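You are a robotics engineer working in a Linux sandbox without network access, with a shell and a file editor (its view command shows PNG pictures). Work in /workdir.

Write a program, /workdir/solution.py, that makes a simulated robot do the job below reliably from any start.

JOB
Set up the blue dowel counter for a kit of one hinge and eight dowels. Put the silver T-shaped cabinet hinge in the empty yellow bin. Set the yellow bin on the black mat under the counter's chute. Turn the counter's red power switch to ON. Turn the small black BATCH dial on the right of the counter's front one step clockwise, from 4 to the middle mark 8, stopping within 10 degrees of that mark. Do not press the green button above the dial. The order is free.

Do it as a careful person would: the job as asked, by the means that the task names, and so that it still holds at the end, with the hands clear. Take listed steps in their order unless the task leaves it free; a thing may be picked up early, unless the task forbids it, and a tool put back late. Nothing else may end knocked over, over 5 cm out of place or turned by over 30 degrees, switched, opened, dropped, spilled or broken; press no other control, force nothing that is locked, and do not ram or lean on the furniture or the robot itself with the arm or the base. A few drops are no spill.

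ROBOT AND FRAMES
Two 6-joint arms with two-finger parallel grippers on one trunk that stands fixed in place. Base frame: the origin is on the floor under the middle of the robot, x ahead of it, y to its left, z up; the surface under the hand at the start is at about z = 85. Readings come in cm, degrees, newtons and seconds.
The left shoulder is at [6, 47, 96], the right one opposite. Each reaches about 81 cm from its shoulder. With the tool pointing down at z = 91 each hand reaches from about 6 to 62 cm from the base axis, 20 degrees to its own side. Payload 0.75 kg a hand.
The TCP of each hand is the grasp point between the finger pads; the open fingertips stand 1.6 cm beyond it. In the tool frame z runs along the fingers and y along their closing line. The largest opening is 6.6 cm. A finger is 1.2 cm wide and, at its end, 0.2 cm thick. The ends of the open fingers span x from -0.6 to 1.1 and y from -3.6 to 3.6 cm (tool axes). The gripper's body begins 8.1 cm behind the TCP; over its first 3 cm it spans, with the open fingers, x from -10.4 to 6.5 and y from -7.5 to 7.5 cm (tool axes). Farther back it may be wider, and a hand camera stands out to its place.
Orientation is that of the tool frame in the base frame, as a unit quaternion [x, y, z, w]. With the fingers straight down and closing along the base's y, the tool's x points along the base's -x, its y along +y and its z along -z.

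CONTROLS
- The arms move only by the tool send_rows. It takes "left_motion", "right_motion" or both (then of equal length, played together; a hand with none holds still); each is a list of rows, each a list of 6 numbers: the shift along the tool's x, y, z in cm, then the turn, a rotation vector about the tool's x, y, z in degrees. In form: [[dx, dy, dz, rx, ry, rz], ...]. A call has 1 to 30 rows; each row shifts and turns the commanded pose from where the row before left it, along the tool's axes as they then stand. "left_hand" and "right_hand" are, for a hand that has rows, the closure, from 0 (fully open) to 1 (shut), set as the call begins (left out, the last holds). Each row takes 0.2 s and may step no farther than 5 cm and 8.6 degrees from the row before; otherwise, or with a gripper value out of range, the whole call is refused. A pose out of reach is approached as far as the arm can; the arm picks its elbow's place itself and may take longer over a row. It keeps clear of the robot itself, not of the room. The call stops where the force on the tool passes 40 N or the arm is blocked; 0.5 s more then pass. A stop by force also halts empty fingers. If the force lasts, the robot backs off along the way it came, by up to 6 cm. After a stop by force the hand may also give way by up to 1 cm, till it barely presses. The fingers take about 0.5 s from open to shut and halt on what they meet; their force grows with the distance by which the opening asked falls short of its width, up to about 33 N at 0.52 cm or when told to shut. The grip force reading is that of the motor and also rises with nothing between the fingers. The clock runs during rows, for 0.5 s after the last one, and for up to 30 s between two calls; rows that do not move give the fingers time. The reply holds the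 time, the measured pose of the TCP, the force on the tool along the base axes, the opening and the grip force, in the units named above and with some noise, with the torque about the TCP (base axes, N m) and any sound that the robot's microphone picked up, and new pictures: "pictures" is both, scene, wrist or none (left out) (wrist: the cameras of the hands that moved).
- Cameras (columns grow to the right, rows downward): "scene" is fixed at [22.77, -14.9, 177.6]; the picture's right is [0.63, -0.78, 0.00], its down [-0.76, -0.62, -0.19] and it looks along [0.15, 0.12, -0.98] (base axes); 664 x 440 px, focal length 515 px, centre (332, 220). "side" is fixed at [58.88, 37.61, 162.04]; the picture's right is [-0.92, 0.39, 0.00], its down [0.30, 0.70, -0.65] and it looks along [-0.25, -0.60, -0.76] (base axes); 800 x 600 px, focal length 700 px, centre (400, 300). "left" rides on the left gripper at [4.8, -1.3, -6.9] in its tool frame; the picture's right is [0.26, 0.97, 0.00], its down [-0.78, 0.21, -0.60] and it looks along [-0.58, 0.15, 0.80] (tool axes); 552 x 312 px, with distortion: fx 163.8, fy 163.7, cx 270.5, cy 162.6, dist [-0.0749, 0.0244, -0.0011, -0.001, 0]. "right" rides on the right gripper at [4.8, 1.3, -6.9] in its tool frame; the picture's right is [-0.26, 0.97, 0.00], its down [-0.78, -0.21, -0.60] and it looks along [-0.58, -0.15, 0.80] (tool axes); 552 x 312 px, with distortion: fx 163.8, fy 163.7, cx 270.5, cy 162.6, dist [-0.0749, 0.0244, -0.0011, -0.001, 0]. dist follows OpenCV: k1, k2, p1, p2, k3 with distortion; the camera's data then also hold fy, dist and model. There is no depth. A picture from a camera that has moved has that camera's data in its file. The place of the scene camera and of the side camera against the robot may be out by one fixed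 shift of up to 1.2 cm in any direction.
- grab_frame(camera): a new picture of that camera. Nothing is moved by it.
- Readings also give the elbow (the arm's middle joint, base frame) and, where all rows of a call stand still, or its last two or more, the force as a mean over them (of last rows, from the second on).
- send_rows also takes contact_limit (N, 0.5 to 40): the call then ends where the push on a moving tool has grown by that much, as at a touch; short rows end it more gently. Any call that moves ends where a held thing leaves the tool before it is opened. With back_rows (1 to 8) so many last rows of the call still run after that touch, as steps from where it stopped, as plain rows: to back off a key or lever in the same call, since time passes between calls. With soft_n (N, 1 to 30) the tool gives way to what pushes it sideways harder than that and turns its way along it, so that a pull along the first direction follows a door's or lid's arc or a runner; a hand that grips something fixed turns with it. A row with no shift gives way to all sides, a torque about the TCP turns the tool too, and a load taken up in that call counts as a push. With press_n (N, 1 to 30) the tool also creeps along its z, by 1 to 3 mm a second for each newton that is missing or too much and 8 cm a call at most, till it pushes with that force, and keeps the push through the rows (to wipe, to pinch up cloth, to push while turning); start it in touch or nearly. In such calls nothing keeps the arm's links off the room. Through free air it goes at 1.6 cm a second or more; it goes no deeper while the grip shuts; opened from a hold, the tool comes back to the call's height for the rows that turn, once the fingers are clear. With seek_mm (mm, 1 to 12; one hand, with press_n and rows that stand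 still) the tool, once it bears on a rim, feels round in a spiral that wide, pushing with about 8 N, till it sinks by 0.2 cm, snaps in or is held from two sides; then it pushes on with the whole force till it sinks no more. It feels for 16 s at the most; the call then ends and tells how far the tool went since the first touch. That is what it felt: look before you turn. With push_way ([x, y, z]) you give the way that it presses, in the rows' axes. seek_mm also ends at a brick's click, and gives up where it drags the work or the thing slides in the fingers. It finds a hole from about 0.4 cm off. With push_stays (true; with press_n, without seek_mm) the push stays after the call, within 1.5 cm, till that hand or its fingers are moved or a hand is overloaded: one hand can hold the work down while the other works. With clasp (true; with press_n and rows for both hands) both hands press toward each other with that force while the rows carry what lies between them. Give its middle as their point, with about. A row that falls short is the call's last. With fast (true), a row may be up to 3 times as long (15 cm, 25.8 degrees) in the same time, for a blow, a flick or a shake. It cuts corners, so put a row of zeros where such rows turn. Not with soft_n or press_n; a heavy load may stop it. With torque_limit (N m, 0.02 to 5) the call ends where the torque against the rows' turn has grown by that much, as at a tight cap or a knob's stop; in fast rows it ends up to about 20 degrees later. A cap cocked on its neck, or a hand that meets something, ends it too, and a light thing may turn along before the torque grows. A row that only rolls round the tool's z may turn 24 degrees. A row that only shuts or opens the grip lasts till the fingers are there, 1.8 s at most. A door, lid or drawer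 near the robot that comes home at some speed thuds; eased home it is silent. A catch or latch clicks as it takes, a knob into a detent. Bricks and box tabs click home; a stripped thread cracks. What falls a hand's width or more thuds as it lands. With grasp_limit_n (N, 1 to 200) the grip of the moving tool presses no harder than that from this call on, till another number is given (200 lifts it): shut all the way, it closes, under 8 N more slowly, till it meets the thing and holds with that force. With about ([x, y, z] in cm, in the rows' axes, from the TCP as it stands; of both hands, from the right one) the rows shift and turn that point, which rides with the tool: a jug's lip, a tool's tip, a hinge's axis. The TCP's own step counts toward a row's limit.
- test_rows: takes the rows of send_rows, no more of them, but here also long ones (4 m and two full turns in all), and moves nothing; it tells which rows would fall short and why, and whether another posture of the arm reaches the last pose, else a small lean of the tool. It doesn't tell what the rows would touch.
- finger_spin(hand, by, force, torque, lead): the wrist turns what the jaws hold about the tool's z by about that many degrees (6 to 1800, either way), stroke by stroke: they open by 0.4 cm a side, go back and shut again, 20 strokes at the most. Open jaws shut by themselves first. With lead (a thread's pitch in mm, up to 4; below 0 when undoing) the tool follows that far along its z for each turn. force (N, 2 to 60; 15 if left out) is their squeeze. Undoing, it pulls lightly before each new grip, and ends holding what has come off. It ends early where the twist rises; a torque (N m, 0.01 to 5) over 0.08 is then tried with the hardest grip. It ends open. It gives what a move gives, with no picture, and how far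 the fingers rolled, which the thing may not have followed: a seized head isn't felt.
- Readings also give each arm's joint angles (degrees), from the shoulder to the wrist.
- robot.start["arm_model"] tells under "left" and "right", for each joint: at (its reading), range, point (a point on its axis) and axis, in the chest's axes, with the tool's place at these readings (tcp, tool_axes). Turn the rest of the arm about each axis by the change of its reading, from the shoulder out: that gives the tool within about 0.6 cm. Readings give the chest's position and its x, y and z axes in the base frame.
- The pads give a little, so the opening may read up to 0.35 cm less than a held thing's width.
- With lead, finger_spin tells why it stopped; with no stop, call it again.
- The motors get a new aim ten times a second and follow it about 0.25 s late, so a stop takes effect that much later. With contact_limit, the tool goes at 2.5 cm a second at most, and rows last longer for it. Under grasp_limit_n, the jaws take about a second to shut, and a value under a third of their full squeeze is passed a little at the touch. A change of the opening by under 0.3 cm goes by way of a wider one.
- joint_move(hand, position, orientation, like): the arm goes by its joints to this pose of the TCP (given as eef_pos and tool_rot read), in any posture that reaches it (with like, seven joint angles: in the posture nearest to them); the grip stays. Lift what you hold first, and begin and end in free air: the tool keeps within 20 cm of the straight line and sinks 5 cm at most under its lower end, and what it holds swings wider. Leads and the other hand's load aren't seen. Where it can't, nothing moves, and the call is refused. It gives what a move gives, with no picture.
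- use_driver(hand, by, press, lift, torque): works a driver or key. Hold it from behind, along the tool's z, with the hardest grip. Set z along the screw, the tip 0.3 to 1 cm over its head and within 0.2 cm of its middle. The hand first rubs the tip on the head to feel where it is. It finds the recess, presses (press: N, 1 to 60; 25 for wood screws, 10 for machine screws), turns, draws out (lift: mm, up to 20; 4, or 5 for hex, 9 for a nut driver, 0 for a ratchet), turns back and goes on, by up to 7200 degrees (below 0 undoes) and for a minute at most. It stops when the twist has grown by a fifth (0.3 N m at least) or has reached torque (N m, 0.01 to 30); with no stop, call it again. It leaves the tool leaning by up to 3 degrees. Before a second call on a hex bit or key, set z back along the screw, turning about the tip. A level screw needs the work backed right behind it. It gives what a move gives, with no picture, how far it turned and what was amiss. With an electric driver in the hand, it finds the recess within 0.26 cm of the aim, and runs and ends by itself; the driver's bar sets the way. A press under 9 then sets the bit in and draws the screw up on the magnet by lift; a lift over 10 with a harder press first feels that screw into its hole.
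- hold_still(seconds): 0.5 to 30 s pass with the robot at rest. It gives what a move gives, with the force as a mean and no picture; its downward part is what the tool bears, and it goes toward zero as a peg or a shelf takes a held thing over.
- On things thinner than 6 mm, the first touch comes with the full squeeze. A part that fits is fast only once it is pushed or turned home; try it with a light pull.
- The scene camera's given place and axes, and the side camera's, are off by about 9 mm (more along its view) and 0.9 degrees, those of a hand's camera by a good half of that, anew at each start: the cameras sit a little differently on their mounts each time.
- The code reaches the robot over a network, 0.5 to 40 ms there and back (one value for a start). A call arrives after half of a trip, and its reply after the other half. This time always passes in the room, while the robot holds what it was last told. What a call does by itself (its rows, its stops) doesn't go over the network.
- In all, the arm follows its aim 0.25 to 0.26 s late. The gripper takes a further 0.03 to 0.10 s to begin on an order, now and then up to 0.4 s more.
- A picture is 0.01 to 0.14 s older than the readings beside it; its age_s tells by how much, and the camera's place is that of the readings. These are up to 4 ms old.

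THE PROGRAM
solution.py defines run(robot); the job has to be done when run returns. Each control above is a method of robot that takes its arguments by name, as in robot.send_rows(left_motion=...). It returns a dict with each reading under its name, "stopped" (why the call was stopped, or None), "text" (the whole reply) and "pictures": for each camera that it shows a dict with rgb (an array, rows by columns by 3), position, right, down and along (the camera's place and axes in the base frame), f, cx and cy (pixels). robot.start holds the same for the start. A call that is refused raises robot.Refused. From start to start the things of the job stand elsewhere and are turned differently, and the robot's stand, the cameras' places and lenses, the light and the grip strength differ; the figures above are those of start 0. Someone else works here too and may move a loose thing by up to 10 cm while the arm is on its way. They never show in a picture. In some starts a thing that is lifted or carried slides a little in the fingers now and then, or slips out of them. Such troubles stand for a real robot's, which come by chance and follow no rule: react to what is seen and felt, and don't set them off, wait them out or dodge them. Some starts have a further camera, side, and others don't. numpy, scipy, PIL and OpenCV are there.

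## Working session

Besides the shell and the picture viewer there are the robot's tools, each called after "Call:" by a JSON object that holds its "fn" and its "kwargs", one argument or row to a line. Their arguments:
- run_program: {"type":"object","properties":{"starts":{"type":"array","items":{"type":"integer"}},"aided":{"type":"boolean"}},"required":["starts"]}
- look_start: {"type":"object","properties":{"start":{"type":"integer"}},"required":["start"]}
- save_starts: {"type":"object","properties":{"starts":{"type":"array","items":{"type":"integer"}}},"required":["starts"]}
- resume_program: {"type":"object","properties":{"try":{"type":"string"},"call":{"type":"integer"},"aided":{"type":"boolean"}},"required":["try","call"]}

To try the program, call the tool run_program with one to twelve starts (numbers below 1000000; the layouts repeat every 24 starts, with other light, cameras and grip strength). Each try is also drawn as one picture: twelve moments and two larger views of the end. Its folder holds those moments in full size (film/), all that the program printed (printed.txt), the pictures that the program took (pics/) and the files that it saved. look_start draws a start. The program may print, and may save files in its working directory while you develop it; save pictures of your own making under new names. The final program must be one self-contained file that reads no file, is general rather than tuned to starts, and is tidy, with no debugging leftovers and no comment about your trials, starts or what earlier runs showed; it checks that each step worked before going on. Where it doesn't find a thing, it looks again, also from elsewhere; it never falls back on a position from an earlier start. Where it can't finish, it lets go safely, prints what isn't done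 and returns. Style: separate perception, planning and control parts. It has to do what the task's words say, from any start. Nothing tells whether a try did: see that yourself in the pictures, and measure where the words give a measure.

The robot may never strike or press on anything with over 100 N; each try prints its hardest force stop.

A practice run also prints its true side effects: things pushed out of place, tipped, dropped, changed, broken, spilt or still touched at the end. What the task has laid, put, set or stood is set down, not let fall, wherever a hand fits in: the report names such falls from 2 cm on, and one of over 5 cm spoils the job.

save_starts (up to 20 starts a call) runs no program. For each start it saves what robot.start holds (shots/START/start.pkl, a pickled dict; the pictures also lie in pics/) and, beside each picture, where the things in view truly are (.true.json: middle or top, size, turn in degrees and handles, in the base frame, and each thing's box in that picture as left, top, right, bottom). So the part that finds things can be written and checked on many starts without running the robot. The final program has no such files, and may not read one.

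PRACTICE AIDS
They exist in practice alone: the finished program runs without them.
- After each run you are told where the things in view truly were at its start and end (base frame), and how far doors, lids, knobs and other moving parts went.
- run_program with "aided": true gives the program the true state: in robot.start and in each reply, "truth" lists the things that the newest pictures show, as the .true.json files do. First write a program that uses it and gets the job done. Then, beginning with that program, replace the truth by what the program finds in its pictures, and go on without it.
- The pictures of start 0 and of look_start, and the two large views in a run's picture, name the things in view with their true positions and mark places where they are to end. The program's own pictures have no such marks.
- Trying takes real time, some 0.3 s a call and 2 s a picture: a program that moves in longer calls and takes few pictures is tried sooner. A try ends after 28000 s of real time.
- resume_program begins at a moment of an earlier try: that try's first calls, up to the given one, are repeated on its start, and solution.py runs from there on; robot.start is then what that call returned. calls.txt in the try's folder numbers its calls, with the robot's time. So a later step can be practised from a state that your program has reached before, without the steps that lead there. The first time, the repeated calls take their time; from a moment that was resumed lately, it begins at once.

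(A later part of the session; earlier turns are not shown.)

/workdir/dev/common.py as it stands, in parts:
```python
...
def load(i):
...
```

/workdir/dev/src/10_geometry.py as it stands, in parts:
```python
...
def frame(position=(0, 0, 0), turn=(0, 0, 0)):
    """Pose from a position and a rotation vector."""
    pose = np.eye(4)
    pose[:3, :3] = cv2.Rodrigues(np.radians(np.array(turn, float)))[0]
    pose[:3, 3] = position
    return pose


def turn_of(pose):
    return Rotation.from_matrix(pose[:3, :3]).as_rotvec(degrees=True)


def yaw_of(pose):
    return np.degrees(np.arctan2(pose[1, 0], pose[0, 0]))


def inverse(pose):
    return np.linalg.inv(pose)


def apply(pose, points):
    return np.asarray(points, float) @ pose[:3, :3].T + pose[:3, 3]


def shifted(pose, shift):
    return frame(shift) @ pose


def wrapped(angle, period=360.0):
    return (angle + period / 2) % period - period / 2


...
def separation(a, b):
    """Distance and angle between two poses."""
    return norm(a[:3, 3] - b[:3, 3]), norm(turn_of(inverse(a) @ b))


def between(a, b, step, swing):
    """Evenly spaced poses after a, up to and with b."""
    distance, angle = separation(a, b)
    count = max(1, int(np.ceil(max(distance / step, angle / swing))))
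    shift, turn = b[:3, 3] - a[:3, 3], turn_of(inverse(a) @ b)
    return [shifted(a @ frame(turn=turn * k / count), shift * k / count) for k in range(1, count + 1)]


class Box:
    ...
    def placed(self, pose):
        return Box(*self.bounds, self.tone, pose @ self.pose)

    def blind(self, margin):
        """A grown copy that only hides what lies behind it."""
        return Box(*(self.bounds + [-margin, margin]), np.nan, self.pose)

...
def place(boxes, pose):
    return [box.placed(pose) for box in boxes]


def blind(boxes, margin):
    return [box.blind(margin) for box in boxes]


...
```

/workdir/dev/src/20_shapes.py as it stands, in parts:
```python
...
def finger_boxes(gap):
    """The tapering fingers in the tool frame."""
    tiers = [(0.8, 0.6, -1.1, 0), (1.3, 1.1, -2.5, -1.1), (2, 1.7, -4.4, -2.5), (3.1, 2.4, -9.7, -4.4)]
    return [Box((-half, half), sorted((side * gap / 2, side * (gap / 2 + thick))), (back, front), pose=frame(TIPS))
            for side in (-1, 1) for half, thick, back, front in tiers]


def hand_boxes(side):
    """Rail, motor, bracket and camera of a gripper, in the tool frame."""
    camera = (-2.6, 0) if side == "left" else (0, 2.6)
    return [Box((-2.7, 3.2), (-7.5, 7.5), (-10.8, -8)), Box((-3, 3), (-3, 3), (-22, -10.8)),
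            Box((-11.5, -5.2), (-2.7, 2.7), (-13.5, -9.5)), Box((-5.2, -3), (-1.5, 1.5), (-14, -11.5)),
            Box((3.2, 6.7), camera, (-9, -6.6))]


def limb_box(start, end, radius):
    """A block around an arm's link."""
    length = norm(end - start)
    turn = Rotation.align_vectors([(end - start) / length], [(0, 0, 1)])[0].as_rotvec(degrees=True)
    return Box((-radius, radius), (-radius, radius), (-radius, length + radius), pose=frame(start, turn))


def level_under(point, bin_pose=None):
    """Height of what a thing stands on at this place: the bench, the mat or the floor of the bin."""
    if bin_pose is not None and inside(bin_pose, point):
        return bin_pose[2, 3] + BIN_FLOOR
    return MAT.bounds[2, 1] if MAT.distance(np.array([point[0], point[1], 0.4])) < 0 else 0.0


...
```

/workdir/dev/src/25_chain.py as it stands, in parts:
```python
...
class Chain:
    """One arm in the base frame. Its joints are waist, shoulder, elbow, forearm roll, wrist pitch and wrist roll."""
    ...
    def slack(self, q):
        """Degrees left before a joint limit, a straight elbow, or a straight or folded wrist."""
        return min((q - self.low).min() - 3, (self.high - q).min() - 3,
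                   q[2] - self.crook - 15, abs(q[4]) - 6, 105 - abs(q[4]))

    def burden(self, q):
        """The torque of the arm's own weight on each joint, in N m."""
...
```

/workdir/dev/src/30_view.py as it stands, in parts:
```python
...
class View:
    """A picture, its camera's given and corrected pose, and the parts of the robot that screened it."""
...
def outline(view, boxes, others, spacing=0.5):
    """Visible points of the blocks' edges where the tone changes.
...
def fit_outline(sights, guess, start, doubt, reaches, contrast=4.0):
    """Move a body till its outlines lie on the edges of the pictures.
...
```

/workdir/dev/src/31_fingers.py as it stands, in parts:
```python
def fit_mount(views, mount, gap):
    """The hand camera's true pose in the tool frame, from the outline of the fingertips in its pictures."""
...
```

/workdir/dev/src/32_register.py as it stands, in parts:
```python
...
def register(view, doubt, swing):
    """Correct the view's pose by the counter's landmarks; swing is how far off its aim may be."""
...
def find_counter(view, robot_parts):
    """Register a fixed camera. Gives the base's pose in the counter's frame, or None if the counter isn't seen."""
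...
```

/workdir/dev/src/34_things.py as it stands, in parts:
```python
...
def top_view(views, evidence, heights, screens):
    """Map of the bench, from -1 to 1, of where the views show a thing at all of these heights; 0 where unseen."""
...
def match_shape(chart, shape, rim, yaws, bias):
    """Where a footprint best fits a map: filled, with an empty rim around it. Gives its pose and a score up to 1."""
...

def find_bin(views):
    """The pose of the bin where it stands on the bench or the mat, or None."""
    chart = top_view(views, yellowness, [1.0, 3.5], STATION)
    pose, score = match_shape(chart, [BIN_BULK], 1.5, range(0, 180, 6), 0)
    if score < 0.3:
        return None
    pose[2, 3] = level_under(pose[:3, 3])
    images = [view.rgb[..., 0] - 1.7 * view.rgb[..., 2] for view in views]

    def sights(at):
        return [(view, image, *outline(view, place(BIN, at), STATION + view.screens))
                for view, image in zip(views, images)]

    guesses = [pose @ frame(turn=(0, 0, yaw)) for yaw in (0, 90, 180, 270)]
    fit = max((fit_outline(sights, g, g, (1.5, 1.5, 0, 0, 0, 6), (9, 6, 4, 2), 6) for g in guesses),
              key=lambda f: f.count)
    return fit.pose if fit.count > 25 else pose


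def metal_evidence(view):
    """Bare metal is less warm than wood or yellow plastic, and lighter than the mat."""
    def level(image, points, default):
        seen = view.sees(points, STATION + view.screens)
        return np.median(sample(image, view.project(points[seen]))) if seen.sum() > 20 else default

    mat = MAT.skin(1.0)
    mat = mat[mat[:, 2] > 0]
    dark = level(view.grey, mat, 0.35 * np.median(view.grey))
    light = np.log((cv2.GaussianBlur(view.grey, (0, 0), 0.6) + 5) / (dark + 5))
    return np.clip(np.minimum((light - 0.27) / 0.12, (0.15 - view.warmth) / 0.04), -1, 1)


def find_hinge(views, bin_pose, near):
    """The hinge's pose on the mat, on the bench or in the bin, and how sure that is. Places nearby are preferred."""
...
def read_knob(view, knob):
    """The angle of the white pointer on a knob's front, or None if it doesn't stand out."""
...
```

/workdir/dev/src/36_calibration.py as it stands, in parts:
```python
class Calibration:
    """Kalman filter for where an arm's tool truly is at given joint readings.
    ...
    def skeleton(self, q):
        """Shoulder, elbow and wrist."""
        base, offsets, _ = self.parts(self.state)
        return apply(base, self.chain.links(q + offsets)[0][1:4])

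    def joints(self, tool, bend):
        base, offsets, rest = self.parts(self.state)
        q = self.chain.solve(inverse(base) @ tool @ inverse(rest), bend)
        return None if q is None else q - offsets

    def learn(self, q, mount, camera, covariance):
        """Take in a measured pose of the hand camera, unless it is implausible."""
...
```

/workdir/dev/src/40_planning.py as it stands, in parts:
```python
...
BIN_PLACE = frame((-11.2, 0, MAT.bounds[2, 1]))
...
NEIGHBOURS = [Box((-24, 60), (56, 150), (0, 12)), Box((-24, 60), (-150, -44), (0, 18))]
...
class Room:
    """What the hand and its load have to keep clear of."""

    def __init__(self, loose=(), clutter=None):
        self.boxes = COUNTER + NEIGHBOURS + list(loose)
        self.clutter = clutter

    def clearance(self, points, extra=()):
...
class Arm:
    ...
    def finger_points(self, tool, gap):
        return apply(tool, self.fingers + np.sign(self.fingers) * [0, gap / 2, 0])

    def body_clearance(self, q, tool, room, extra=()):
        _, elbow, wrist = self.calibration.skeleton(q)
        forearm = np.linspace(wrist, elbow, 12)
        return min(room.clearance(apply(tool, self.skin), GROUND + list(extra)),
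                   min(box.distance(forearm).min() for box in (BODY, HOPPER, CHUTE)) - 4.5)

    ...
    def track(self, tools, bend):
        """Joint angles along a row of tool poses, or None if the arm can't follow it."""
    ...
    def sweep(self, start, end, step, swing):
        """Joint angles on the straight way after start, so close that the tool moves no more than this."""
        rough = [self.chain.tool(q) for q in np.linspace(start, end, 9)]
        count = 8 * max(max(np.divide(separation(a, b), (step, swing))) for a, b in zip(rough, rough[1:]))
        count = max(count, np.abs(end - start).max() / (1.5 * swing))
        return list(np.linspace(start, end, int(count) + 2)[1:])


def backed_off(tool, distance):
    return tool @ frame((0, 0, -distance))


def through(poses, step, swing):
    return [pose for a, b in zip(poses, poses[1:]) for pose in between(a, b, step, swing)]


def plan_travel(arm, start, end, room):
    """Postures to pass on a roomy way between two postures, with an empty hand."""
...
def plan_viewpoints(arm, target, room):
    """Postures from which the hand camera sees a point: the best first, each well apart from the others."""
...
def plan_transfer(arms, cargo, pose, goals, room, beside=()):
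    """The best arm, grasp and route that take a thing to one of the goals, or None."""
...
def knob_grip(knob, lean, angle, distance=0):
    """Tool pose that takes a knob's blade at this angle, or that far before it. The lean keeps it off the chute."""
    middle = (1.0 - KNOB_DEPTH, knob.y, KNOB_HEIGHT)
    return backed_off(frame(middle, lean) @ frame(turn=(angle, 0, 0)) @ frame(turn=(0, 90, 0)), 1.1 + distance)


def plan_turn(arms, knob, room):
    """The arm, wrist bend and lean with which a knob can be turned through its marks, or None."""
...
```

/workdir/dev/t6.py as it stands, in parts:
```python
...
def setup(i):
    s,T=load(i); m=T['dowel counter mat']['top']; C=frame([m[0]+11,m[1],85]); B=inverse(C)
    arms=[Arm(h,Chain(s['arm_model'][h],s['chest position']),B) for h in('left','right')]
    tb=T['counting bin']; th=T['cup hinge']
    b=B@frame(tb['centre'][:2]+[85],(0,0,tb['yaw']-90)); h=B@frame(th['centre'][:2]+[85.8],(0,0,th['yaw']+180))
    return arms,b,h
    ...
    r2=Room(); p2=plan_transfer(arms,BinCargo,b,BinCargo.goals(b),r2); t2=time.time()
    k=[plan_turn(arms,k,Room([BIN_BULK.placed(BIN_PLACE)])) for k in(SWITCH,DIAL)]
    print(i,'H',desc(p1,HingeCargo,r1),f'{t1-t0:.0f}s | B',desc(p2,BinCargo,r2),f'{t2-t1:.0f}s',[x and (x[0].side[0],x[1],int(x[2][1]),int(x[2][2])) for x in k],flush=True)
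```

```bash
cd /workdir/dev; cat > src/50_control.py <<'EOF'
# ------------------------------------------------------------------- control

class Setback(Exception):
    """A step went wrong in a way that a new look and a new try may mend."""


class Link:
    """The robot and its newest readings."""

    def __init__(self, robot):
        self.robot, self.readings = robot, robot.start

    def call(self, control, **arguments):
        try:
            return getattr(self.robot, control)(**arguments)
        except self.robot.Refused as refusal:
            raise Setback(f"{control} was refused: {refusal}") from None

    def move(self, control, **arguments):
        self.readings = self.call(control, **arguments)
        return self.readings["stopped"]

    def picture(self, camera):
        return View(self.call("grab_frame", camera=camera)["pictures"][camera])


class Hand(Arm):
    """Drives an arm. Its joints are soft, so each is aimed beyond its goal by its sag and its friction."""

    SAG = np.array([0, 0.22, 0.14, 0.3, 0.3, 0])
    FRICTION = np.array([0.22, 0.5, 0.42, 0.32, 0.2, 0.4])
    FRICTION_PER_LOAD = np.array([0, 0.09, 0, 0, 0, 0])

    def __init__(self, link, side):
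        start = link.readings
        super().__init__(side, Chain(start["arm_model"][side], start["chest position"]), np.eye(4))
        self.link = link
        self.aim = frame(self.read("eef_pos"), Rotation.from_quat(self.read("tool_rot")).as_rotvec(degrees=True))
        self.mount = inverse(self.aim) @ link.picture(side).given
        self.heading, self.trim, self.friction = np.zeros(6), np.zeros(6), self.FRICTION

    def read(self, name):
        return self.link.readings[f"{self.side}_{name}"]

    @property
    def q(self):
        return np.array(self.read("joint angles"))[Chain.MOVING]

    @property
    def tool(self):
        return self.calibration.tool(self.q)

    @property
    def gap(self):
        return self.read("finger_gap")

    def led(self, q):
        torque = self.chain.burden(q)
        friction = self.friction + self.FRICTION_PER_LOAD * np.abs(torque)
        return q - self.SAG * torque + friction * self.heading + self.trim

    def head_for(self, q, origin):
        """Note which way each joint moves from the origin; gives the origin for the next step."""
        moves = np.abs(q - origin) > 0.07
        self.heading = np.where(moves, np.sign(q - origin), self.heading)
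        return np.where(moves, q, origin)

    def send(self, aims, **options):
        for first in range(0, len(aims), 30):
            poses = [self.aim] + aims[first:first + 30]
            steps = [inverse(a) @ b for a, b in zip(poses, poses[1:])]
            rows = [[*map(float, step[:3, 3]), *map(float, turn_of(step))] for step in steps]
            self.arrive(poses[-1], self.link.move("send_rows", **{f"{self.side}_motion": rows}, **options))

    def arrive(self, aim, stopped):
        self.aim = self.chain.tool(self.q) if stopped else aim
        if stopped:
            raise Setback(f"the {self.side} arm stopped: {stopped}")

    def follow(self, path, free=True):
        """Pass through a row of postures. In free air, what is missed at the end corrects later aims."""
        origin, aims = self.q, [self.aim]
        for q in path:
            origin = self.head_for(q, origin)
            aims += between(aims[-1], self.chain.tool(self.led(q)), 4.5, 8)
        self.send(aims[1:] + aims[-1:])
        if free:
            miss = np.clip(path[-1] - self.q, -1, 1)
            self.trim = np.clip(self.trim + 0.7 * miss, -2.5, 2.5)
            self.friction = np.clip(self.friction + 0.3 * miss * self.heading, 0, 2.5 * self.FRICTION)

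    def leap(self, q):
        """Go to a nearby posture by the joints, which also takes the wrist through straight."""
        self.head_for(q, self.q)
        aim = self.chain.tool(self.led(q))
        try:
            stopped = self.link.move("joint_move", hand=self.side, position=aim[:3, 3].tolist(),
                                     orientation=Rotation.from_matrix(aim[:3, :3]).as_quat().tolist(),
                                     like=np.insert(q, 2, 0).tolist())
        except Setback:
            self.follow(self.sweep(self.q, q, 3, 6))
        else:
            self.arrive(aim, stopped)
        if np.abs(self.q - q).max() > 12:
            raise Setback(f"the {self.side} arm didn't take the planned posture")

    def travel(self, goal, room):
        """Take the empty hand to a posture."""
        last = self.q
        for stop in plan_travel(self, last, goal, room):
            for q in self.sweep(last, stop, 20, 40):
                if abs(q[4]) > 5:
                    self.leap(q)
            last = stop

    def glide(self, tools, speed=8.0, free=True):
        """Move the tool in straight lines through these poses, at about this many cm a second."""
        path = self.track(through([self.tool] + tools, speed / 5, speed / 1.5), self.q[4])
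        if path is None:
            raise Setback(f"the {self.side} arm can't follow the planned way")
        self.follow(path, free)

    def settle(self, tool, tolerance=0.15):
        for _ in range(4):
            distance, angle = separation(self.tool, tool)
            if distance < tolerance and angle < 6 * tolerance:
                return
            self.glide([tool], 4)

    def grip(self, gap):
        self.send([self.aim] * 2, **{f"{self.side}_hand": float(np.clip(1 - gap / FULL_GAP, 0, 1))})

    def parts(self):
        """Blocks around the arm, for what it hides from the other cameras."""
        shoulder, elbow, wrist = self.calibration.skeleton(self.q)
        hand = place(hand_boxes(self.side) + finger_boxes(self.gap), self.tool)
        return blind(hand, 1.0) + [limb_box(shoulder, elbow, 5), limb_box(elbow, wrist, 5)]

    def look(self, screens=()):
        """A view from the hand camera. Where it shows the counter well, the arm's calibration learns from it."""
        view = self.link.picture(self.side)

        def seat():
            view.pose = self.tool @ self.mount
            view.screens = blind(place(finger_boxes(self.gap), self.tool), 0.1)

        seat()
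        view.screens += list(screens)
        fit = register(view, (1.5, 1.5, 1.5, 4, 4, 4), 3 if len(self.calibration.sightings) > 1 else 10)
        if fit.support > 0.55 and fit.count >= 40:
            doubt = 9 * fit.covariance + np.diag([0.08] * 3 + [0.25] * 3) ** 2
            self.calibration.learn(self.q, self.mount, view.pose, doubt)
        seat()
        return view


EOF
cat > build.py <<'EOF'
import glob,sys
s=''.join(open(f).read() for f in sorted(glob.glob('/workdir/dev/src/*.py'))).rstrip()+'\n'
for extra in sys.argv[1:]: s+='\n\n'+open('/workdir/dev/'+extra).read()
open('/workdir/solution.py','w').write(s); compile(s,'solution.py','exec'); print(len(s.splitlines()),'lines')
EOF
python - <<'EOF'
import re
p='src/40_planning.py'; s=open(p).read()
s=s.replace('''    def __init__(self, loose=(), clutter=None):
        self.boxes = COUNTER + NEIGHBOURS + list(loose)''','''    def __init__(self, loose=(), clutter=None, knobs=KNOB_SPACES):
        self.boxes = [BODY, HOPPER, CHUTE, BUTTON] + list(knobs) + NEIGHBOURS + list(loose)''')
open(p,'w').write(s)
p='t6.py'; s=open(p).read()
s=s.replace("Room([BIN_BULK.placed(BIN_PLACE)])","Room([BIN_BULK.placed(BIN_PLACE)],None,())")
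open(p,'w').write(s)
EOF
cat > t7.py <<'EOF'
from t6 import *
for i in range(24):
    arms,b,h=setup(i); o=f'{i} base {arms[0].calibration.base[:2,3].round(0)}'
    for k,r in((SWITCH,Room([BIN_BULK.placed(BIN_PLACE)],None,())),(DIAL,Room([BIN_BULK.placed(b)]+place(HINGE,h),None,()))):
        x=plan_turn(arms,k,r)
        if not x: o+=' NONE'; continue
        a,bend,lean=x; T=[knob_grip(k,lean,an) for an in np.linspace(k.rest,k.wanted+5,7)]; Q=[a.calibration.joints(t,bend) for t in T]
        o+=f" | {a.side[0]} {bend} {np.array(lean)} clr {min(a.body_clearance(q,t,r) for q,t in zip(Q,T)):.1f} sl {min(a.chain.slack(q) for q in Q):.0f} q {Q[0].round(0)} {Q[-1][5]:.0f}"
    print(o)
EOF
python t7.py
```

```text
0 base [-56.  15.] | r -1 [ 0.  0. -8.] clr 1.7 sl 18 q [  60.   49.   66.   80.  -70. -109.] -14 | r -1 [0. 0. 8.] clr 1.8 sl 45 q [ 33.  17. 126.  30. -57. -78.] -13
1 base [-56.   5.] | l -1 [ 0.  0. -8.] clr 1.7 sl 31 q [ 54.  36.  91.  60. -56.   1.] -94 | r -1 [0. 0. 8.] clr 1.8 sl 42 q [ 45.  25. 112.  47. -57. -90.] -25
2 base [-56.  20.] | r -1 [ 0.  0. -8.] clr 1.7 sl 26 q [  57.   41.   81.   76.  -69. -100.] -5 | r -1 [0. 0. 8.] clr 1.8 sl 43 q [ 25.  14. 132.  20. -57. -71.] -6
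3 base [-56.   5.] | l -1 [ 0.  0. -8.] clr 1.7 sl 31 q [ 54.  36.  91.  60. -56.   1.] -94 | r -1 [0. 0. 8.] clr 1.8 sl 42 q [ 45.  25. 112.  47. -57. -90.] -25
4 base [-61.   0.] | l -1 [ 0.  0. -8.] clr 1.7 sl 32 q [ 45.  35.  93.  51. -51.   7.] -88 | r -1 [0. 0. 8.] clr 1.8 sl 32 q [ 45.  35.  93.  51. -51. -98.] -33
5 base [-56.   5.] | l -1 [ 0.  0. -8.] clr 1.7 sl 31 q [ 54.  36.  91.  60. -56.   1.] -94 | r -1 [0. 0. 8.] clr 1.8 sl 42 q [ 45.  25. 112.  47. -57. -90.] -25
6 base [-66.  15.] | r -1 [ 0.  0. -4.] clr 1.0 sl 7 q [  51.   60.   43.   81.  -56. -119.] -24 | r -1 [0. 0. 8.] clr 1.8 sl 39 q [ 25.  28. 105.  24. -46. -77.] -12
7 base [-56.  15.] | r -1 [ 0.  0. -8.] clr 1.7 sl 18 q [  60.   49.   66.   80.  -70. -109.] -14 | r -1 [0. 0. 8.] clr 1.8 sl 45 q [ 33.  17. 126.  30. -57. -77.] -12
8 base [-61.   0.] | l -1 [ 0.  0. -8.] clr 1.7 sl 32 q [ 45.  35.  93.  51. -51.   7.] -88 | r -1 [0. 0. 8.] clr 1.8 sl 32 q [ 45.  35.  93.  51. -51. -98.] -33
9 base [-56.   5.] | l -1 [ 0.  0. -8.] clr 1.7 sl 31 q [ 54.  36.  91.  60. -56.   1.] -94 | r -1 [0. 0. 8.] clr 1.8 sl 42 q [ 45.  25. 112.  47. -57. -90.] -25
10 base [-61.   0.] | l -1 [ 0.  0. -8.] clr 1.7 sl 32 q [ 45.  35.  93.  51. -51.   7.] -88 | r -1 [0. 0. 8.] clr 1.8 sl 32 q [ 45.  35.  93.  51. -51. -98.] -33
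11 base [-56.  -5.] | l -1 [ 0.  0. -8.] clr 1.7 sl 42 q [ 45.  25. 112.  47. -57.  15.] -80 | r -1 [0. 0. 8.] clr 1.8 sl 31 q [  54.   36.   91.   60.  -56. -104.] -39
12 base [-56.   5.] | l -1 [ 0.  0. -8.] clr 1.7 sl 31 q [ 54.  36.  91.  60. -56.   1.] -94 | r -1 [0. 0. 8.] clr 1.8 sl 42 q [ 45.  25. 111.  47. -57. -90.] -25
13 base [-56.   5.] | l -1 [ 0.  0. -8.] clr 1.7 sl 31 q [ 54.  36.  91.  60. -56.   1.] -94 | r -1 [0. 0. 8.] clr 1.8 sl 42 q [ 45.  25. 111.  47. -57. -90.] -25
14 base [-56.  15.] | r -1 [ 0.  0. -8.] clr 1.7 sl 18 q [  60.   49.   66.   80.  -70. -109.] -14 | r -1 [0. 0. 8.] clr 1.8 sl 45 q [ 33.  17. 126.  30. -57. -78.] -13
15 base [-56.   5.] | l -1 [ 0.  0. -8.] clr 1.7 sl 31 q [ 54.  36.  91.  60. -56.   1.] -94 | r -1 [0. 0. 8.] clr 1.8 sl 42 q [ 45.  25. 112.  47. -57. -90.] -25
16 base [-61.   0.] | l -1 [ 0.  0. -8.] clr 1.7 sl 32 q [ 45.  35.  93.  51. -51.   7.] -88 | r -1 [0. 0. 8.] clr 1.8 sl 32 q [ 45.  35.  93.  51. -51. -98.] -33
17 base [-56.  -5.] | l -1 [ 0.  0. -8.] clr 1.7 sl 42 q [ 45.  25. 112.  47. -57.  15.] -80 | r -1 [0. 0. 8.] clr 1.8 sl 31 q [  54.   36.   91.   60.  -56. -104.] -39
18 base [-66.   5.] | l -1 [ 0.  0. -8.] clr 1.7 sl 20 q [ 45.  47.  69.  60. -44.  -6.] -101 | r -1 [0. 0. 8.] clr 1.8 sl 32 q [ 37.  35.  91.  42. -45. -93.] -28
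19 base [-56.  25.] | r -1 [ 0.  0. -8.] clr 1.7 sl 33 q [ 53.  34.  94.  71. -68. -93.] 2 | r -1 [0. 0. 8.] clr 1.8 sl 40 q [ 16.  12. 135.   9. -57. -65.] 0
20 base [-61.  10.] | l -1 [ 0.  0. -8.] clr 1.7 sl 19 q [ 53.  48.  67.  67. -50. -11.] -106 | r -1 [0. 0. 8.] clr 1.8 sl 41 q [ 35.  26. 110.  35. -52. -84.] -19
21 base [-56.   5.] | l -1 [ 0.  0. -8.] clr 1.7 sl 31 q [ 54.  36.  91.  60. -56.   1.] -94 | r -1 [0. 0. 8.] clr 1.8 sl 42 q [ 45.  25. 112.  47. -57. -90.] -25
22 base [-56.   5.] | l -1 [ 0.  0. -8.] clr 1.7 sl 31 q [ 54.  36.  91.  60. -56.   1.] -94 | r -1 [0. 0. 8.] clr 1.8 sl 42 q [ 45.  25. 112.  47. -57. -90.] -25
23 base [-61.   0.] | l -1 [ 0.  0. -8.] clr 1.7 sl 32 q [ 45.  35.  93.  51. -51.   7.] -88 | r -1 [0. 0. 8.] clr 1.8 sl 32 q [ 45.  35.  93.  51. -51. -98.] -33
```

```bash
cd /workdir/dev; cat > t8.py <<'EOF'
from t6 import *
for i in range(40):
    arms,b,h=setup(i); s,T=load(i); o=f'{i}'; r=Room([BIN_BULK.placed(b)])
    for a in arms:
        q0=np.array(s[a.side+'_joint angles'])[Chain.MOVING]; q1=np.r_[q0[0],PARKED[1:]]
        cl=[min(a.body_clearance(q,a.calibration.tool(q),r),r.clearance(a.finger_points(a.calibration.tool(q),6.6),GROUND)) for q in [q0]+a.sweep(q0,q1,3,8)+a.sweep(q1,PARKED,3,8)]
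        o+=f" | {np.round(s[a.side+'_eef_pos'])} q {q0.round(0)} clr {cl[0]:.1f} {min(cl):.1f}"
    if i<24 or 'clr 8.0 8.0' not in o: print(o)
print(arms[0].chain.low,arms[0].chain.high)
EOF
python t8.py
```

```text
0 | [ 28.   6. 109.] q [ 61.  25.  48.   0. 107.  61.] clr 8.0 8.0 | [ 31. -18. 110.] q [50.  5. 77.  0. 99. 50.] clr 8.0 8.0
1 | [ 27.  11. 113.] q [ 60.  16.  54.   0. 111.  60.] clr 8.0 8.0 | [ 27. -10. 109.] q [ 60.  15.  64.   0. 102.  60.] clr 8.0 8.0
2 | [ 29.   3. 109.] q [ 63.  38.  26.   0. 117.  62.] clr 8.0 8.0 | [ 32. -27. 110.] q [38. -5. 89.  0. 97. 38.] clr 8.0 8.0
3 | [ 27.  10. 109.] q [ 60.  16.  63.   0. 102.  60.] clr 8.0 8.0 | [ 27. -11. 110.] q [ 60.  13.  66.   0. 102.  60.] clr 8.0 8.0
4 | [ 30.  18. 110.] q [50.  4. 78.  0. 98. 50.] clr 8.0 8.0 | [ 28.  -7. 109.] q [ 61.  23.  52.  -0. 106.  61.] clr 8.0 8.0
5 | [ 30.  18. 114.] q [ 50.   6.  67.   0. 108.  50.] clr 8.0 8.0 | [ 27. -11. 114.] q [ 60.  14.  56.  -0. 110.  60.] clr 8.0 8.0
6 | [ 29.   4. 109.] q [ 62.  32.  37.   0. 112.  62.] clr 8.0 8.0 | [ 29. -20. 112.] q [ 49.  -0.  78.   0. 103.  49.] clr 8.0 8.0
7 | [ 28.   7. 110.] q [ 61.  22.  52.   0. 106.  61.] clr 8.0 8.0 | [ 28. -22. 116.] q [ 49.  -2.  74.   0. 109.  49.] clr 8.0 8.0
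8 | [ 30.  18. 110.] q [50.  4. 78.  0. 98. 50.] clr 8.0 8.0 | [ 28.  -7. 112.] q [ 61.  25.  44.   0. 112.  61.] clr 8.0 8.0
9 | [ 26.  13. 113.] q [ 60.   9.  65.   0. 106.  59.] clr 8.0 8.0 | [ 27. -11. 110.] q [ 60.  12.  68.   0. 101.  60.] clr 8.0 8.0
10 | [ 31.  17. 110.] q [50.  8. 74. -0. 99. 50.] clr 8.0 8.0 | [ 27. -10. 113.] q [ 60.  16.  55.   0. 109.  60.] clr 8.0 8.0
11 | [ 30.  19. 110.] q [50.  3. 80.  0. 98. 49.] clr 8.0 8.0 | [ 29.  -5. 109.] q [ 62.  28.  43.   0. 110.  62.] clr 8.0 8.0
12 | [ 26.  12. 110.] q [ 60.  10.  71.   0. 100.  60.] clr 8.0 8.0 | [ 28.  -8. 109.] q [ 60.  19.  58.   0. 104.  60.] clr 8.0 8.0
13 | [ 27.   9. 109.] q [ 60.  16.  62.   0. 103.  60.] clr 8.0 8.0 | [ 31. -16. 110.] q [ 50.   9.  72.   0. 100.  50.] clr 8.0 8.0
14 | [ 29.   5. 109.] q [ 62.  30.  40.   0. 111.  62.] clr 8.0 8.0 | [ 31. -17. 110.] q [50.  7. 75.  0. 99. 50.] clr 8.0 8.0
15 | [ 26.  13. 110.] q [ 60.   8.  72.   0. 100.  60.] clr 8.0 8.0 | [ 26. -12. 109.] q [ 60.   9.  72.   0. 100.  60.] clr 8.0 8.0
16 | [ 35.  24. 110.] q [39.  3. 80. -0. 98. 39.] clr 8.0 8.0 | [ 28.  -7. 109.] q [ 61.  23.  52.   0. 106.  61.] clr 8.0 8.0
17 | [ 33.  26. 110.] q [38. -3. 87.  0. 97. 38.] clr 8.0 8.0 | [ 30. -47. 116.] q [ -0. -19.  91.   0. 109.   0.] clr 8.0 8.0
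18 | [ 27.  10. 109.] q [ 60.  14.  64.   0. 102.  60.] clr 8.0 8.0 | [ 32. -72. 108.] q [-44.   3.  82.   0.  97. -44.] clr 8.0 8.0
19 | [ 40.  47. 113.] q [  0.  -2.  79.   0. 104.   0.] clr 8.0 8.0 | [ 30. -39. 114.] q [ 18. -18.  94.   0. 104.  18.] clr 8.0 8.0
20 | [ 27.  10. 109.] q [ 60.  14.  64.   0. 102.  60.] clr 8.0 8.0 | [ 30. -18. 110.] q [50.  4. 78.  0. 98. 50.] clr 8.0 8.0
21 | [ 26.  13. 114.] q [ 60.   9.  64.   0. 108.  60.] clr 8.0 8.0 | [ 28.  -8. 109.] q [ 61.  19.  57.   0. 104.  60.] clr 8.0 8.0
22 | [ 26.  12. 113.] q [ 60.  12.  60.   0. 108.  60.] clr 8.0 8.0 | [ 27. -10. 110.] q [ 60.  15.  64.   0. 102.  60.] clr 8.0 8.0
23 | [ 31.  17. 110.] q [ 50.   8.  74.   0. 100.  50.] clr 8.0 8.0 | [ 28.  -7. 109.] q [ 61.  24.  50.   0. 107.  61.] clr 8.0 8.0
[-175. -104.    2. -175. -105. -175.] [175.  70. 178. 175. 126. 175.]
```

```bash
cd /workdir/dev; python - <<'EOF'
p='src/34_things.py'; s=open(p).read()
old=s[s.index('def find_bin(views):'):s.index('def metal_evidence')]
new='''def fit_bin(views, guess, doubt):
    images = [view.rgb[..., 0] - 1.7 * view.rgb[..., 2] for view in views]

    def sights(pose):
        return [(view, image, *outline(view, place(BIN, pose), STATION + view.screens))
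                for view, image in zip(views, images)]

    return fit_outline(sights, guess, guess, doubt, (12, 9, 6, 4, 2), 6)


def find_bin(views):
    """The pose of the bin where it stands on the bench or the mat, or None."""
    chart = top_view(views, yellowness, [1.0, 3.5], STATION)
    pose, score = match_shape(chart, [BIN_BULK], 1.5, range(0, 180, 6), 0)
    if score < 0.3:
        return None
    pose[2, 3] = level_under(pose[:3, 3])
    fit = max((fit_bin(views, pose @ frame(turn=(0, 0, yaw)), (1.5, 1.5, 0, 0, 0, 6)) for yaw in (0, 90, 180, 270)),
              key=lambda f: f.count)
    return fit.pose if fit.count > 25 else None


'''
s=s.replace(old,new); open(p,'w').write(s)
p='src/50_control.py'; s=open(p).read()
s=s.replace('''    def travel(self, goal, room):
        """Take the empty hand to a posture."""
        last = self.q
        for stop in plan_travel(self, last, goal, room):
            for q in self.sweep(last, stop, 20, 40):
                if abs(q[4]) > 5:
                    self.leap(q)
            last = stop
''','''    def swing(self, *postures):
        for posture in postures:
            for q in self.sweep(self.q, posture, 20, 40):
                if abs(q[4]) > 5:
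                    self.leap(q)

    def travel(self, posture, room):
        self.swing(*plan_travel(self, self.q, posture, room))
''')
open(p,'w').write(s)
EOF
cat > src/60_job.py <<'EOF'
# ----------------------------------------------------------------------- job

class Job:
    def __init__(self, robot):
        self.link = Link(robot)
        self.hands = [Hand(self.link, side) for side in ("left", "right")]
        self.camera_names = [name for name in robot.start["pictures"] if name not in ("left", "right")]
        self.cameras = {}
        self.bin = self.hinge = self.clutter = None

    def room(self, *left_out, knobs=KNOB_SPACES):
        things = [(BinCargo, self.bin), (HingeCargo, self.hinge)]
        return Room([box for cargo, pose in things if pose is not None and cargo not in left_out
                     for box in place(cargo.shape, pose)], self.clutter, knobs)

    def arm_parts(self):
        return [box for hand in self.hands for box in hand.parts()]

    def find_station(self):
        for hand in self.hands:
            hand.swing(np.r_[hand.q[0], PARKED[1:]], PARKED)
        bases = []
        for name in self.camera_names:
            view = self.link.picture(name)
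            base = find_counter(view, self.arm_parts())
            if base is not None:
                self.cameras[name] = view.pose
                bases.append(base)
        if not bases:
            raise Setback("the counter isn't seen")
        for hand in self.hands:
            hand.calibration.base = bases[0]

    def fixed_views(self):
        views = [self.link.picture(name) for name in self.cameras]
        for view, pose in zip(views, self.cameras.values()):
            view.pose, view.screens = pose, self.arm_parts()
        return views

    def hand_view(self, hand):
        things = [(blind([BIN_BULK], 0.6), self.bin), (blind(HINGE, 0.6), self.hinge)]
        return hand.look([box for shape, pose in things if pose is not None for box in place(shape, pose)])

    def survey(self, views):
        self.bin = find_bin(views)
        hinge, score = find_hinge(views, self.bin, BIN_PLACE[:3, 3] if self.hinge is None else self.hinge[:3, 3])
        self.hinge = hinge if score > 0.4 else None

    def park(self, hand):
        if np.abs(hand.q - PARKED).max() > 5:
            hand.travel(PARKED, self.room())

    def take_out(self, hand):
        for other in self.hands:
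            if other is not hand:
                self.park(other)
        if hand.calibration.sightings:
            return
        views = []
        for waist, pitch in ((-20, 70), (-20, 31), (10, 60)):
            hand.swing(np.r_[waist, PARKED[1:4], pitch, 0])
            views.append(self.link.picture(hand.side))
        fit = fit_mount(views, hand.mount, hand.gap)
        if fit.support > 0.4:
            hand.mount = fit.pose
        for q in plan_viewpoints(hand, (-9, 0, 4), self.room()):
            hand.travel(q, self.room())
            self.hand_view(hand)
            if len(hand.calibration.sightings) >= 2:
                return
        raise Setback(f"the {hand.side} hand's camera doesn't show the counter")

    def pose_of(self, cargo):
        pose = self.bin if cargo is BinCargo else self.hinge
        if pose is None:
            raise Setback(f"the {cargo.name} isn't seen")
        return pose

    def transfer(self, cargo):
        self.survey(self.fixed_views())
        pose, goals = self.pose_of(cargo), cargo.goals(self.pose_of(BinCargo))
        plan = plan_transfer(self.hands, cargo, pose, goals, self.room(cargo, HingeCargo))
        if plan is None:
            raise Setback(f"no hand can move the {cargo.name}")
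        hand, grasp = plan.arm, plan.grasp
        self.take_out(hand)
        hand.grip(cargo.open_gap)
        hand.travel(hand.calibration.joints(backed_off(grasp.tool, cargo.stand_off), 1), self.room())
        self.survey([self.hand_view(hand)] + self.fixed_views())
        distance, angle = separation(pose, self.pose_of(cargo))
        if distance > 1.5 or angle > 10:
            raise Setback(f"the {cargo.name} isn't where it was")
        tool = self.pose_of(cargo) @ inverse(pose) @ grasp.tool
        hand.glide([backed_off(tool, cargo.stand_off), backed_off(tool, cargo.stand_off - 2.5)], 5)
        hand.settle(backed_off(tool, cargo.stand_off - 2.5))
        hand.glide([backed_off(tool, 0.6)], 3)
        hand.glide([tool], 2)
        self.hand_view(hand)
        hand.grip(0)
        hand.glide([shifted(tool, (0, 0, 1.2))], 3)
        self.hand_view(hand)
        if not cargo.held_gaps[0] < hand.gap < cargo.held_gaps[1]:
            raise Setback(f"the fingers missed the {cargo.name}")
        route = [pose @ grasp.hold for pose in plan.route]
        hand.glide(route[1:-1], 6)
        hand.settle(route[-2])
        self.hand_view(hand)
        self.fixed_views()
        hand.glide([shifted(route[-1], (0, 0, 0.8))], 4)
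        hand.glide([shifted(route[-1], (0, 0, -0.1))], 2, free=False)
        self.hand_view(hand)
        hand.grip(cargo.release_gap)
        if cargo is BinCargo:
            self.bin = plan.route[-1]
        self.hinge = plan.route[-1]
        hand.glide([backed_off(route[-1], cargo.stand_off)], 5)
        self.survey([self.hand_view(hand)] + self.fixed_views())

    def turn(self, knob):
        hand, bend, lean = plan_turn(self.hands, knob, self.room(knobs=()))
        self.take_out(hand)
        hand.grip(FULL_GAP)
        hand.travel(hand.calibration.joints(knob_grip(knob, lean, knob.rest, 11), bend), self.room())
        self.hand_view(hand)
        hand.glide([knob_grip(knob, lean, knob.rest, 5)])
        angle = read_knob(self.hand_view(hand), knob)
        hand.grip(3)
        hand.glide([knob_grip(knob, lean, angle, 2.5)], 4)
        hand.settle(knob_grip(knob, lean, angle, 2.5))
        hand.glide([knob_grip(knob, lean, angle, 0)], 3)
        hand.settle(knob_grip(knob, lean, angle, 0))
        self.hand_view(hand)
        hand.grip(0)
        hand.glide([knob_grip(knob, lean, knob.wanted)], 6, free=False)
        self.hand_view(hand)
        self.fixed_views()
        hand.grip(3)
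        hand.glide([knob_grip(knob, lean, knob.wanted, 5)], 4)
        hand.grip(FULL_GAP)
        read_knob(self.hand_view(hand), knob)
        hand.glide([knob_grip(knob, lean, knob.wanted, 11)])


def run(robot):
    job = Job(robot)
    job.find_station()
    job.survey(job.fixed_views())
    for step, what in ((job.turn, DIAL), (job.transfer, HingeCargo), (job.transfer, BinCargo), (job.turn, SWITCH)):
        for _ in range(2):
            try:
                step(what)
                break
            except Setback as setback:
                print(setback)
            finally:
                for hand in job.hands:
                    job.park(hand)
EOF
cat > devlog.py <<'EOF'
# ---- development logging
import pickle as _pk, time as _tm, traceback as _tb
np.set_printoptions(suppress=True, linewidth=200)
_L = []; _S = dict(C=None, truth={}, n=0, f=None)
def _p(*a):
    if _S['f'] is None: _S['f'] = open('dev.txt', 'w')
    print(*a, file=_S['f'], flush=True)
def _wrap(owner, name, after):
    fn = owner[name] if isinstance(owner, dict) else getattr(owner, name)
    def w(*a, **k):
        t0 = _tm.process_time(); r = fn(*a, **k); _S['dt'] = _tm.process_time() - t0
        after(r, *a, **k); return r
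    if isinstance(owner, dict): owner[name] = w
    else: setattr(owner, name, w)
def _truth(r):
    for t in r.get('truth') or []:
        _S['truth'][t['name']] = t
        if t['name'] == 'dowel counter mat': _S['C'] = frame([t['top'][0] + 11, t['top'][1], 85])
def _tp(n, dy):
    t = _S['truth'].get(n)
    return '-' if t is None or _S['C'] is None else f"{apply(inverse(_S['C']), t['centre']).round(1)} {wrapped(t['yaw'] + dy):.0f}"
def _ps(p): return 'None' if p is None else f"{p[:3,3].round(2)} {yaw_of(p):.0f}"
def _call(r, link, control, **k):
    _truth(r)
    if r.get('stopped') or any(w in r['text'] for w in ('sound', 'click', 'thud')): _p('   !!', control, r.get('stopped'), [l for l in r['text'].splitlines() if not l.startswith(('left', 'right', 'chest', 'truth'))][:6])
_wrap(Link, 'call', _call)
def _pic(v, link, cam):
    v.name = cam; v.n = len(_L); v.readings = {k: x for k, x in link.readings.items() if k not in ('pictures', 'text', 'truth')}; v.truth = dict(_S['truth']); _L.append(v)
_wrap(Link, 'picture', _pic)
def _fol(r, h, path, *a, **k):
    want = h.calibration.tool(path[-1]); t = h.tool
    _p(f"   t{h.link.readings['t']:.0f} {h.side[0]} follow {len(path)} at {t[:3,3].round(1)} err {(t-want)[:3,3].round(2)} {separation(t,want)[1]:.1f} dq {(path[-1]-h.q).round(1)} F {h.read('force')} trim {h.trim.round(1)}")
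_wrap(Hand, 'follow', _fol)
_wrap(Hand, 'swing', lambda r, h, *q: _p(f"   t{h.link.readings['t']:.0f} {h.side[0]} swing {len(q)} to {h.q.round(0)} at {h.tool[:3,3].round(1)} dq {(q[-1]-h.q).round(1)}"))
_wrap(Hand, 'grip', lambda r, h, g, *a, **k: _p(f"   {h.side[0]} grip {g} gap {h.gap} f {h.read('grip_force')} F {h.read('force')}"))
_wrap(globals(), 'register', lambda f, v, *a: _S.update(reg=f, regpose=v.pose))
_learn = Calibration.learn
def _l(c, q, m, cam, cov):
    d = separation(c.tool(q), cam @ inverse(m)); ok = _learn(c, q, m, cam, cov)
    _S['learn'] = f"surprise {d[0]:.2f} {d[1]:.1f} ok {ok} left {np.round(separation(c.tool(q), cam @ inverse(m)),2)}"; return ok
Calibration.learn = _l
_wrap(Hand, 'look', lambda v, h, *a: _p(f"  look #{v.n} {h.side[0]} sup {_S['reg'].support:.2f} n {_S['reg'].count} {_S.pop('learn','')} st {h.calibration.state[:10].round(1)}"))
_wrap(globals(), 'fit_mount', lambda f, v, m, g: _p(f"  mount sup {f.support:.2f} d {(f.pose-m)[:3,3].round(2)}"))
_wrap(globals(), 'find_counter', lambda b, v, *a: _p(f"  counter #{v.n} {v.name} {_ps(b)} sup {_S['reg'].support:.2f} n {_S['reg'].count}"))
_wrap(globals(), 'find_bin', lambda b, vs, *a: _p(f"  bin {[v.n for v in vs]} {_ps(b)} true {_tp('counting bin', -90)} {_S['dt']:.1f}s"))
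_wrap(globals(), 'find_hinge', lambda r, vs, *a: _p(f"  hinge {_ps(r[0])} sc {r[1]:.2f} true {_tp('cup hinge', 180)} {_S['dt']:.1f}s"))
_wrap(globals(), 'read_knob', lambda a, v, k: _p(f"  knob #{v.n} {k.name} {a}"))
_wrap(globals(), 'plan_transfer', lambda p, arms, c, *a, **k: _p(f" plan {c.name}", 'NONE' if p is None else f"{p.arm.side} cost {p.cost:.1f} z {p.grasp.tool[:3,2].round(2)} y {p.grasp.tool[:3,1].round(2)} goal {_ps(p.route[-1])}", f"{_S['dt']:.1f}s"))
_wrap(globals(), 'plan_turn', lambda p, arms, k, *a: _p(f" plan {k.name}", p and (p[0].side, p[1], np.array(p[2]))))
_wrap(Setback, '__init__', lambda r, s, *a: _p(' SETBACK', *a))
_run = run
def run(robot):
    _truth(robot.start)
    try: _run(robot)
    except Exception: _p(_tb.format_exc()); raise
    finally:
        _pk.dump([dict(name=v.name, rgb=v.rgb.astype(np.uint8), pose=v.pose, given=v.given, focal=v.focal, centre=v.centre, lens=v.lens, readings=v.readings, truth=v.truth,
                       screens=[(b.bounds, b.pose) for b in v.screens]) for v in _L], open('views.pkl', 'wb'))
        _p('cpu', _tm.process_time())
EOF
python build.py devlog.py; df -h /workdir | tail -1
```

```text
1352 lines
/dev/vda        252G  1.7G   80G   3% /
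```

Call:
{"fn": "run_program", "kwargs": {
  "starts": [4],
  "aided": true
}}

```text
start 4: the program ran to its end; ended at 213 s after 190 calls; force stops 0; side effects: none; picture: runs/005_start4/film.png
truly, at the start (base frame, cm): cup hinge middle [42.2, -5.0, 86.5], turned -175.0 degrees; counting bin middle [44.1, 24.0, 87.5], turned -84.0 degrees; dowel counter mat top [49.8, 0.0, 85.8], turned -90.0 degrees; dowel counter power switch middle [59.5, 11.5, 99.0], turned to 0.0 degrees (shut 0.0, open 90.0); dowel counter batch dial middle [59.5, -11.5, 99.0], turned to 0.0 degrees (shut 0.0, open 120.0); cup hinge cup middle [47.5, -4.5, 86.5], turned to -0.0 degrees (shut 0.0, open 100.0); dowel counter count button middle [59.8, -13.0, 107.5], slid to -0.0 (shut 0.0, open 0.5); angle bracket middle [42.2, 45.0, 86.8], turned -147.0 degrees; kit a bag middle [46.8, -32.0, 85.2]; angle bracket middle [49.2, 47.3, 86.8], turned -115.0 degrees; angle bracket middle [44.9, 49.1, 86.8], turned 25.0 degrees
truly, at the end (base frame, cm): cup hinge middle [47.3, -0.2, 86.9], turned -179.0 degrees; counting bin middle [49.6, -0.3, 88.3], turned -90.0 degrees; dowel counter mat top [49.8, 0.0, 85.8], turned -90.0 degrees; dowel counter power switch middle [59.5, 11.5, 99.0], turned to 89.9 degrees (shut 0.0, open 90.0); dowel counter batch dial middle [59.5, -11.5, 99.0], turned to 60.0 degrees (shut 0.0, open 120.0); angle bracket middle [42.2, 45.0, 86.8], turned -147.0 degrees; angle bracket middle [44.9, 49.1, 86.8], turned 25.0 degrees; angle bracket middle [49.2, 47.3, 86.8], turned -115.0 degrees; sealer arm middle [62.8, -63.8, 102.6], turned to -0.0 degrees (shut 0.0, open 24.0); kit a bag middle [46.8, -32.0, 85.2]
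truly, parts that move: dowel counter power switch turns from 0 (shut) to 90 (open) degrees: 0 at the start, 0 to 89.9 on the way, 89.9 at the end; dowel counter batch dial turns from 0 (shut) to 120 (open) degrees: 0 at the start, 0 to 60 on the way, 60 at the end; cup hinge cup turns from 0 (shut) to 100 (open) degrees: -0 at the start, -0 to -0 on the way, 0 at the end; dowel counter count button slides from 0 (shut) to 5 (open) mm: -0 at the start, -0 to -0 on the way, -0 at the end; counting scale article dial turns from 0 (shut) to 120 (open) degrees: 0 at the start, 0 to 0 on the way, 0 at the end; counting scale tare button slides from 0 (shut) to 5 (open) mm: -0 at the start, -0 to -0 on the way, -0 at the end; scale pan slides from -3 (shut) to 14 (open) mm: -0 at the start, -0 to -0 on the way, -0 at the end; sealer arm turns from 0 (shut) to 24 (open) degrees: -0 at the start, -0 to -0 on the way, -0 at the end
```

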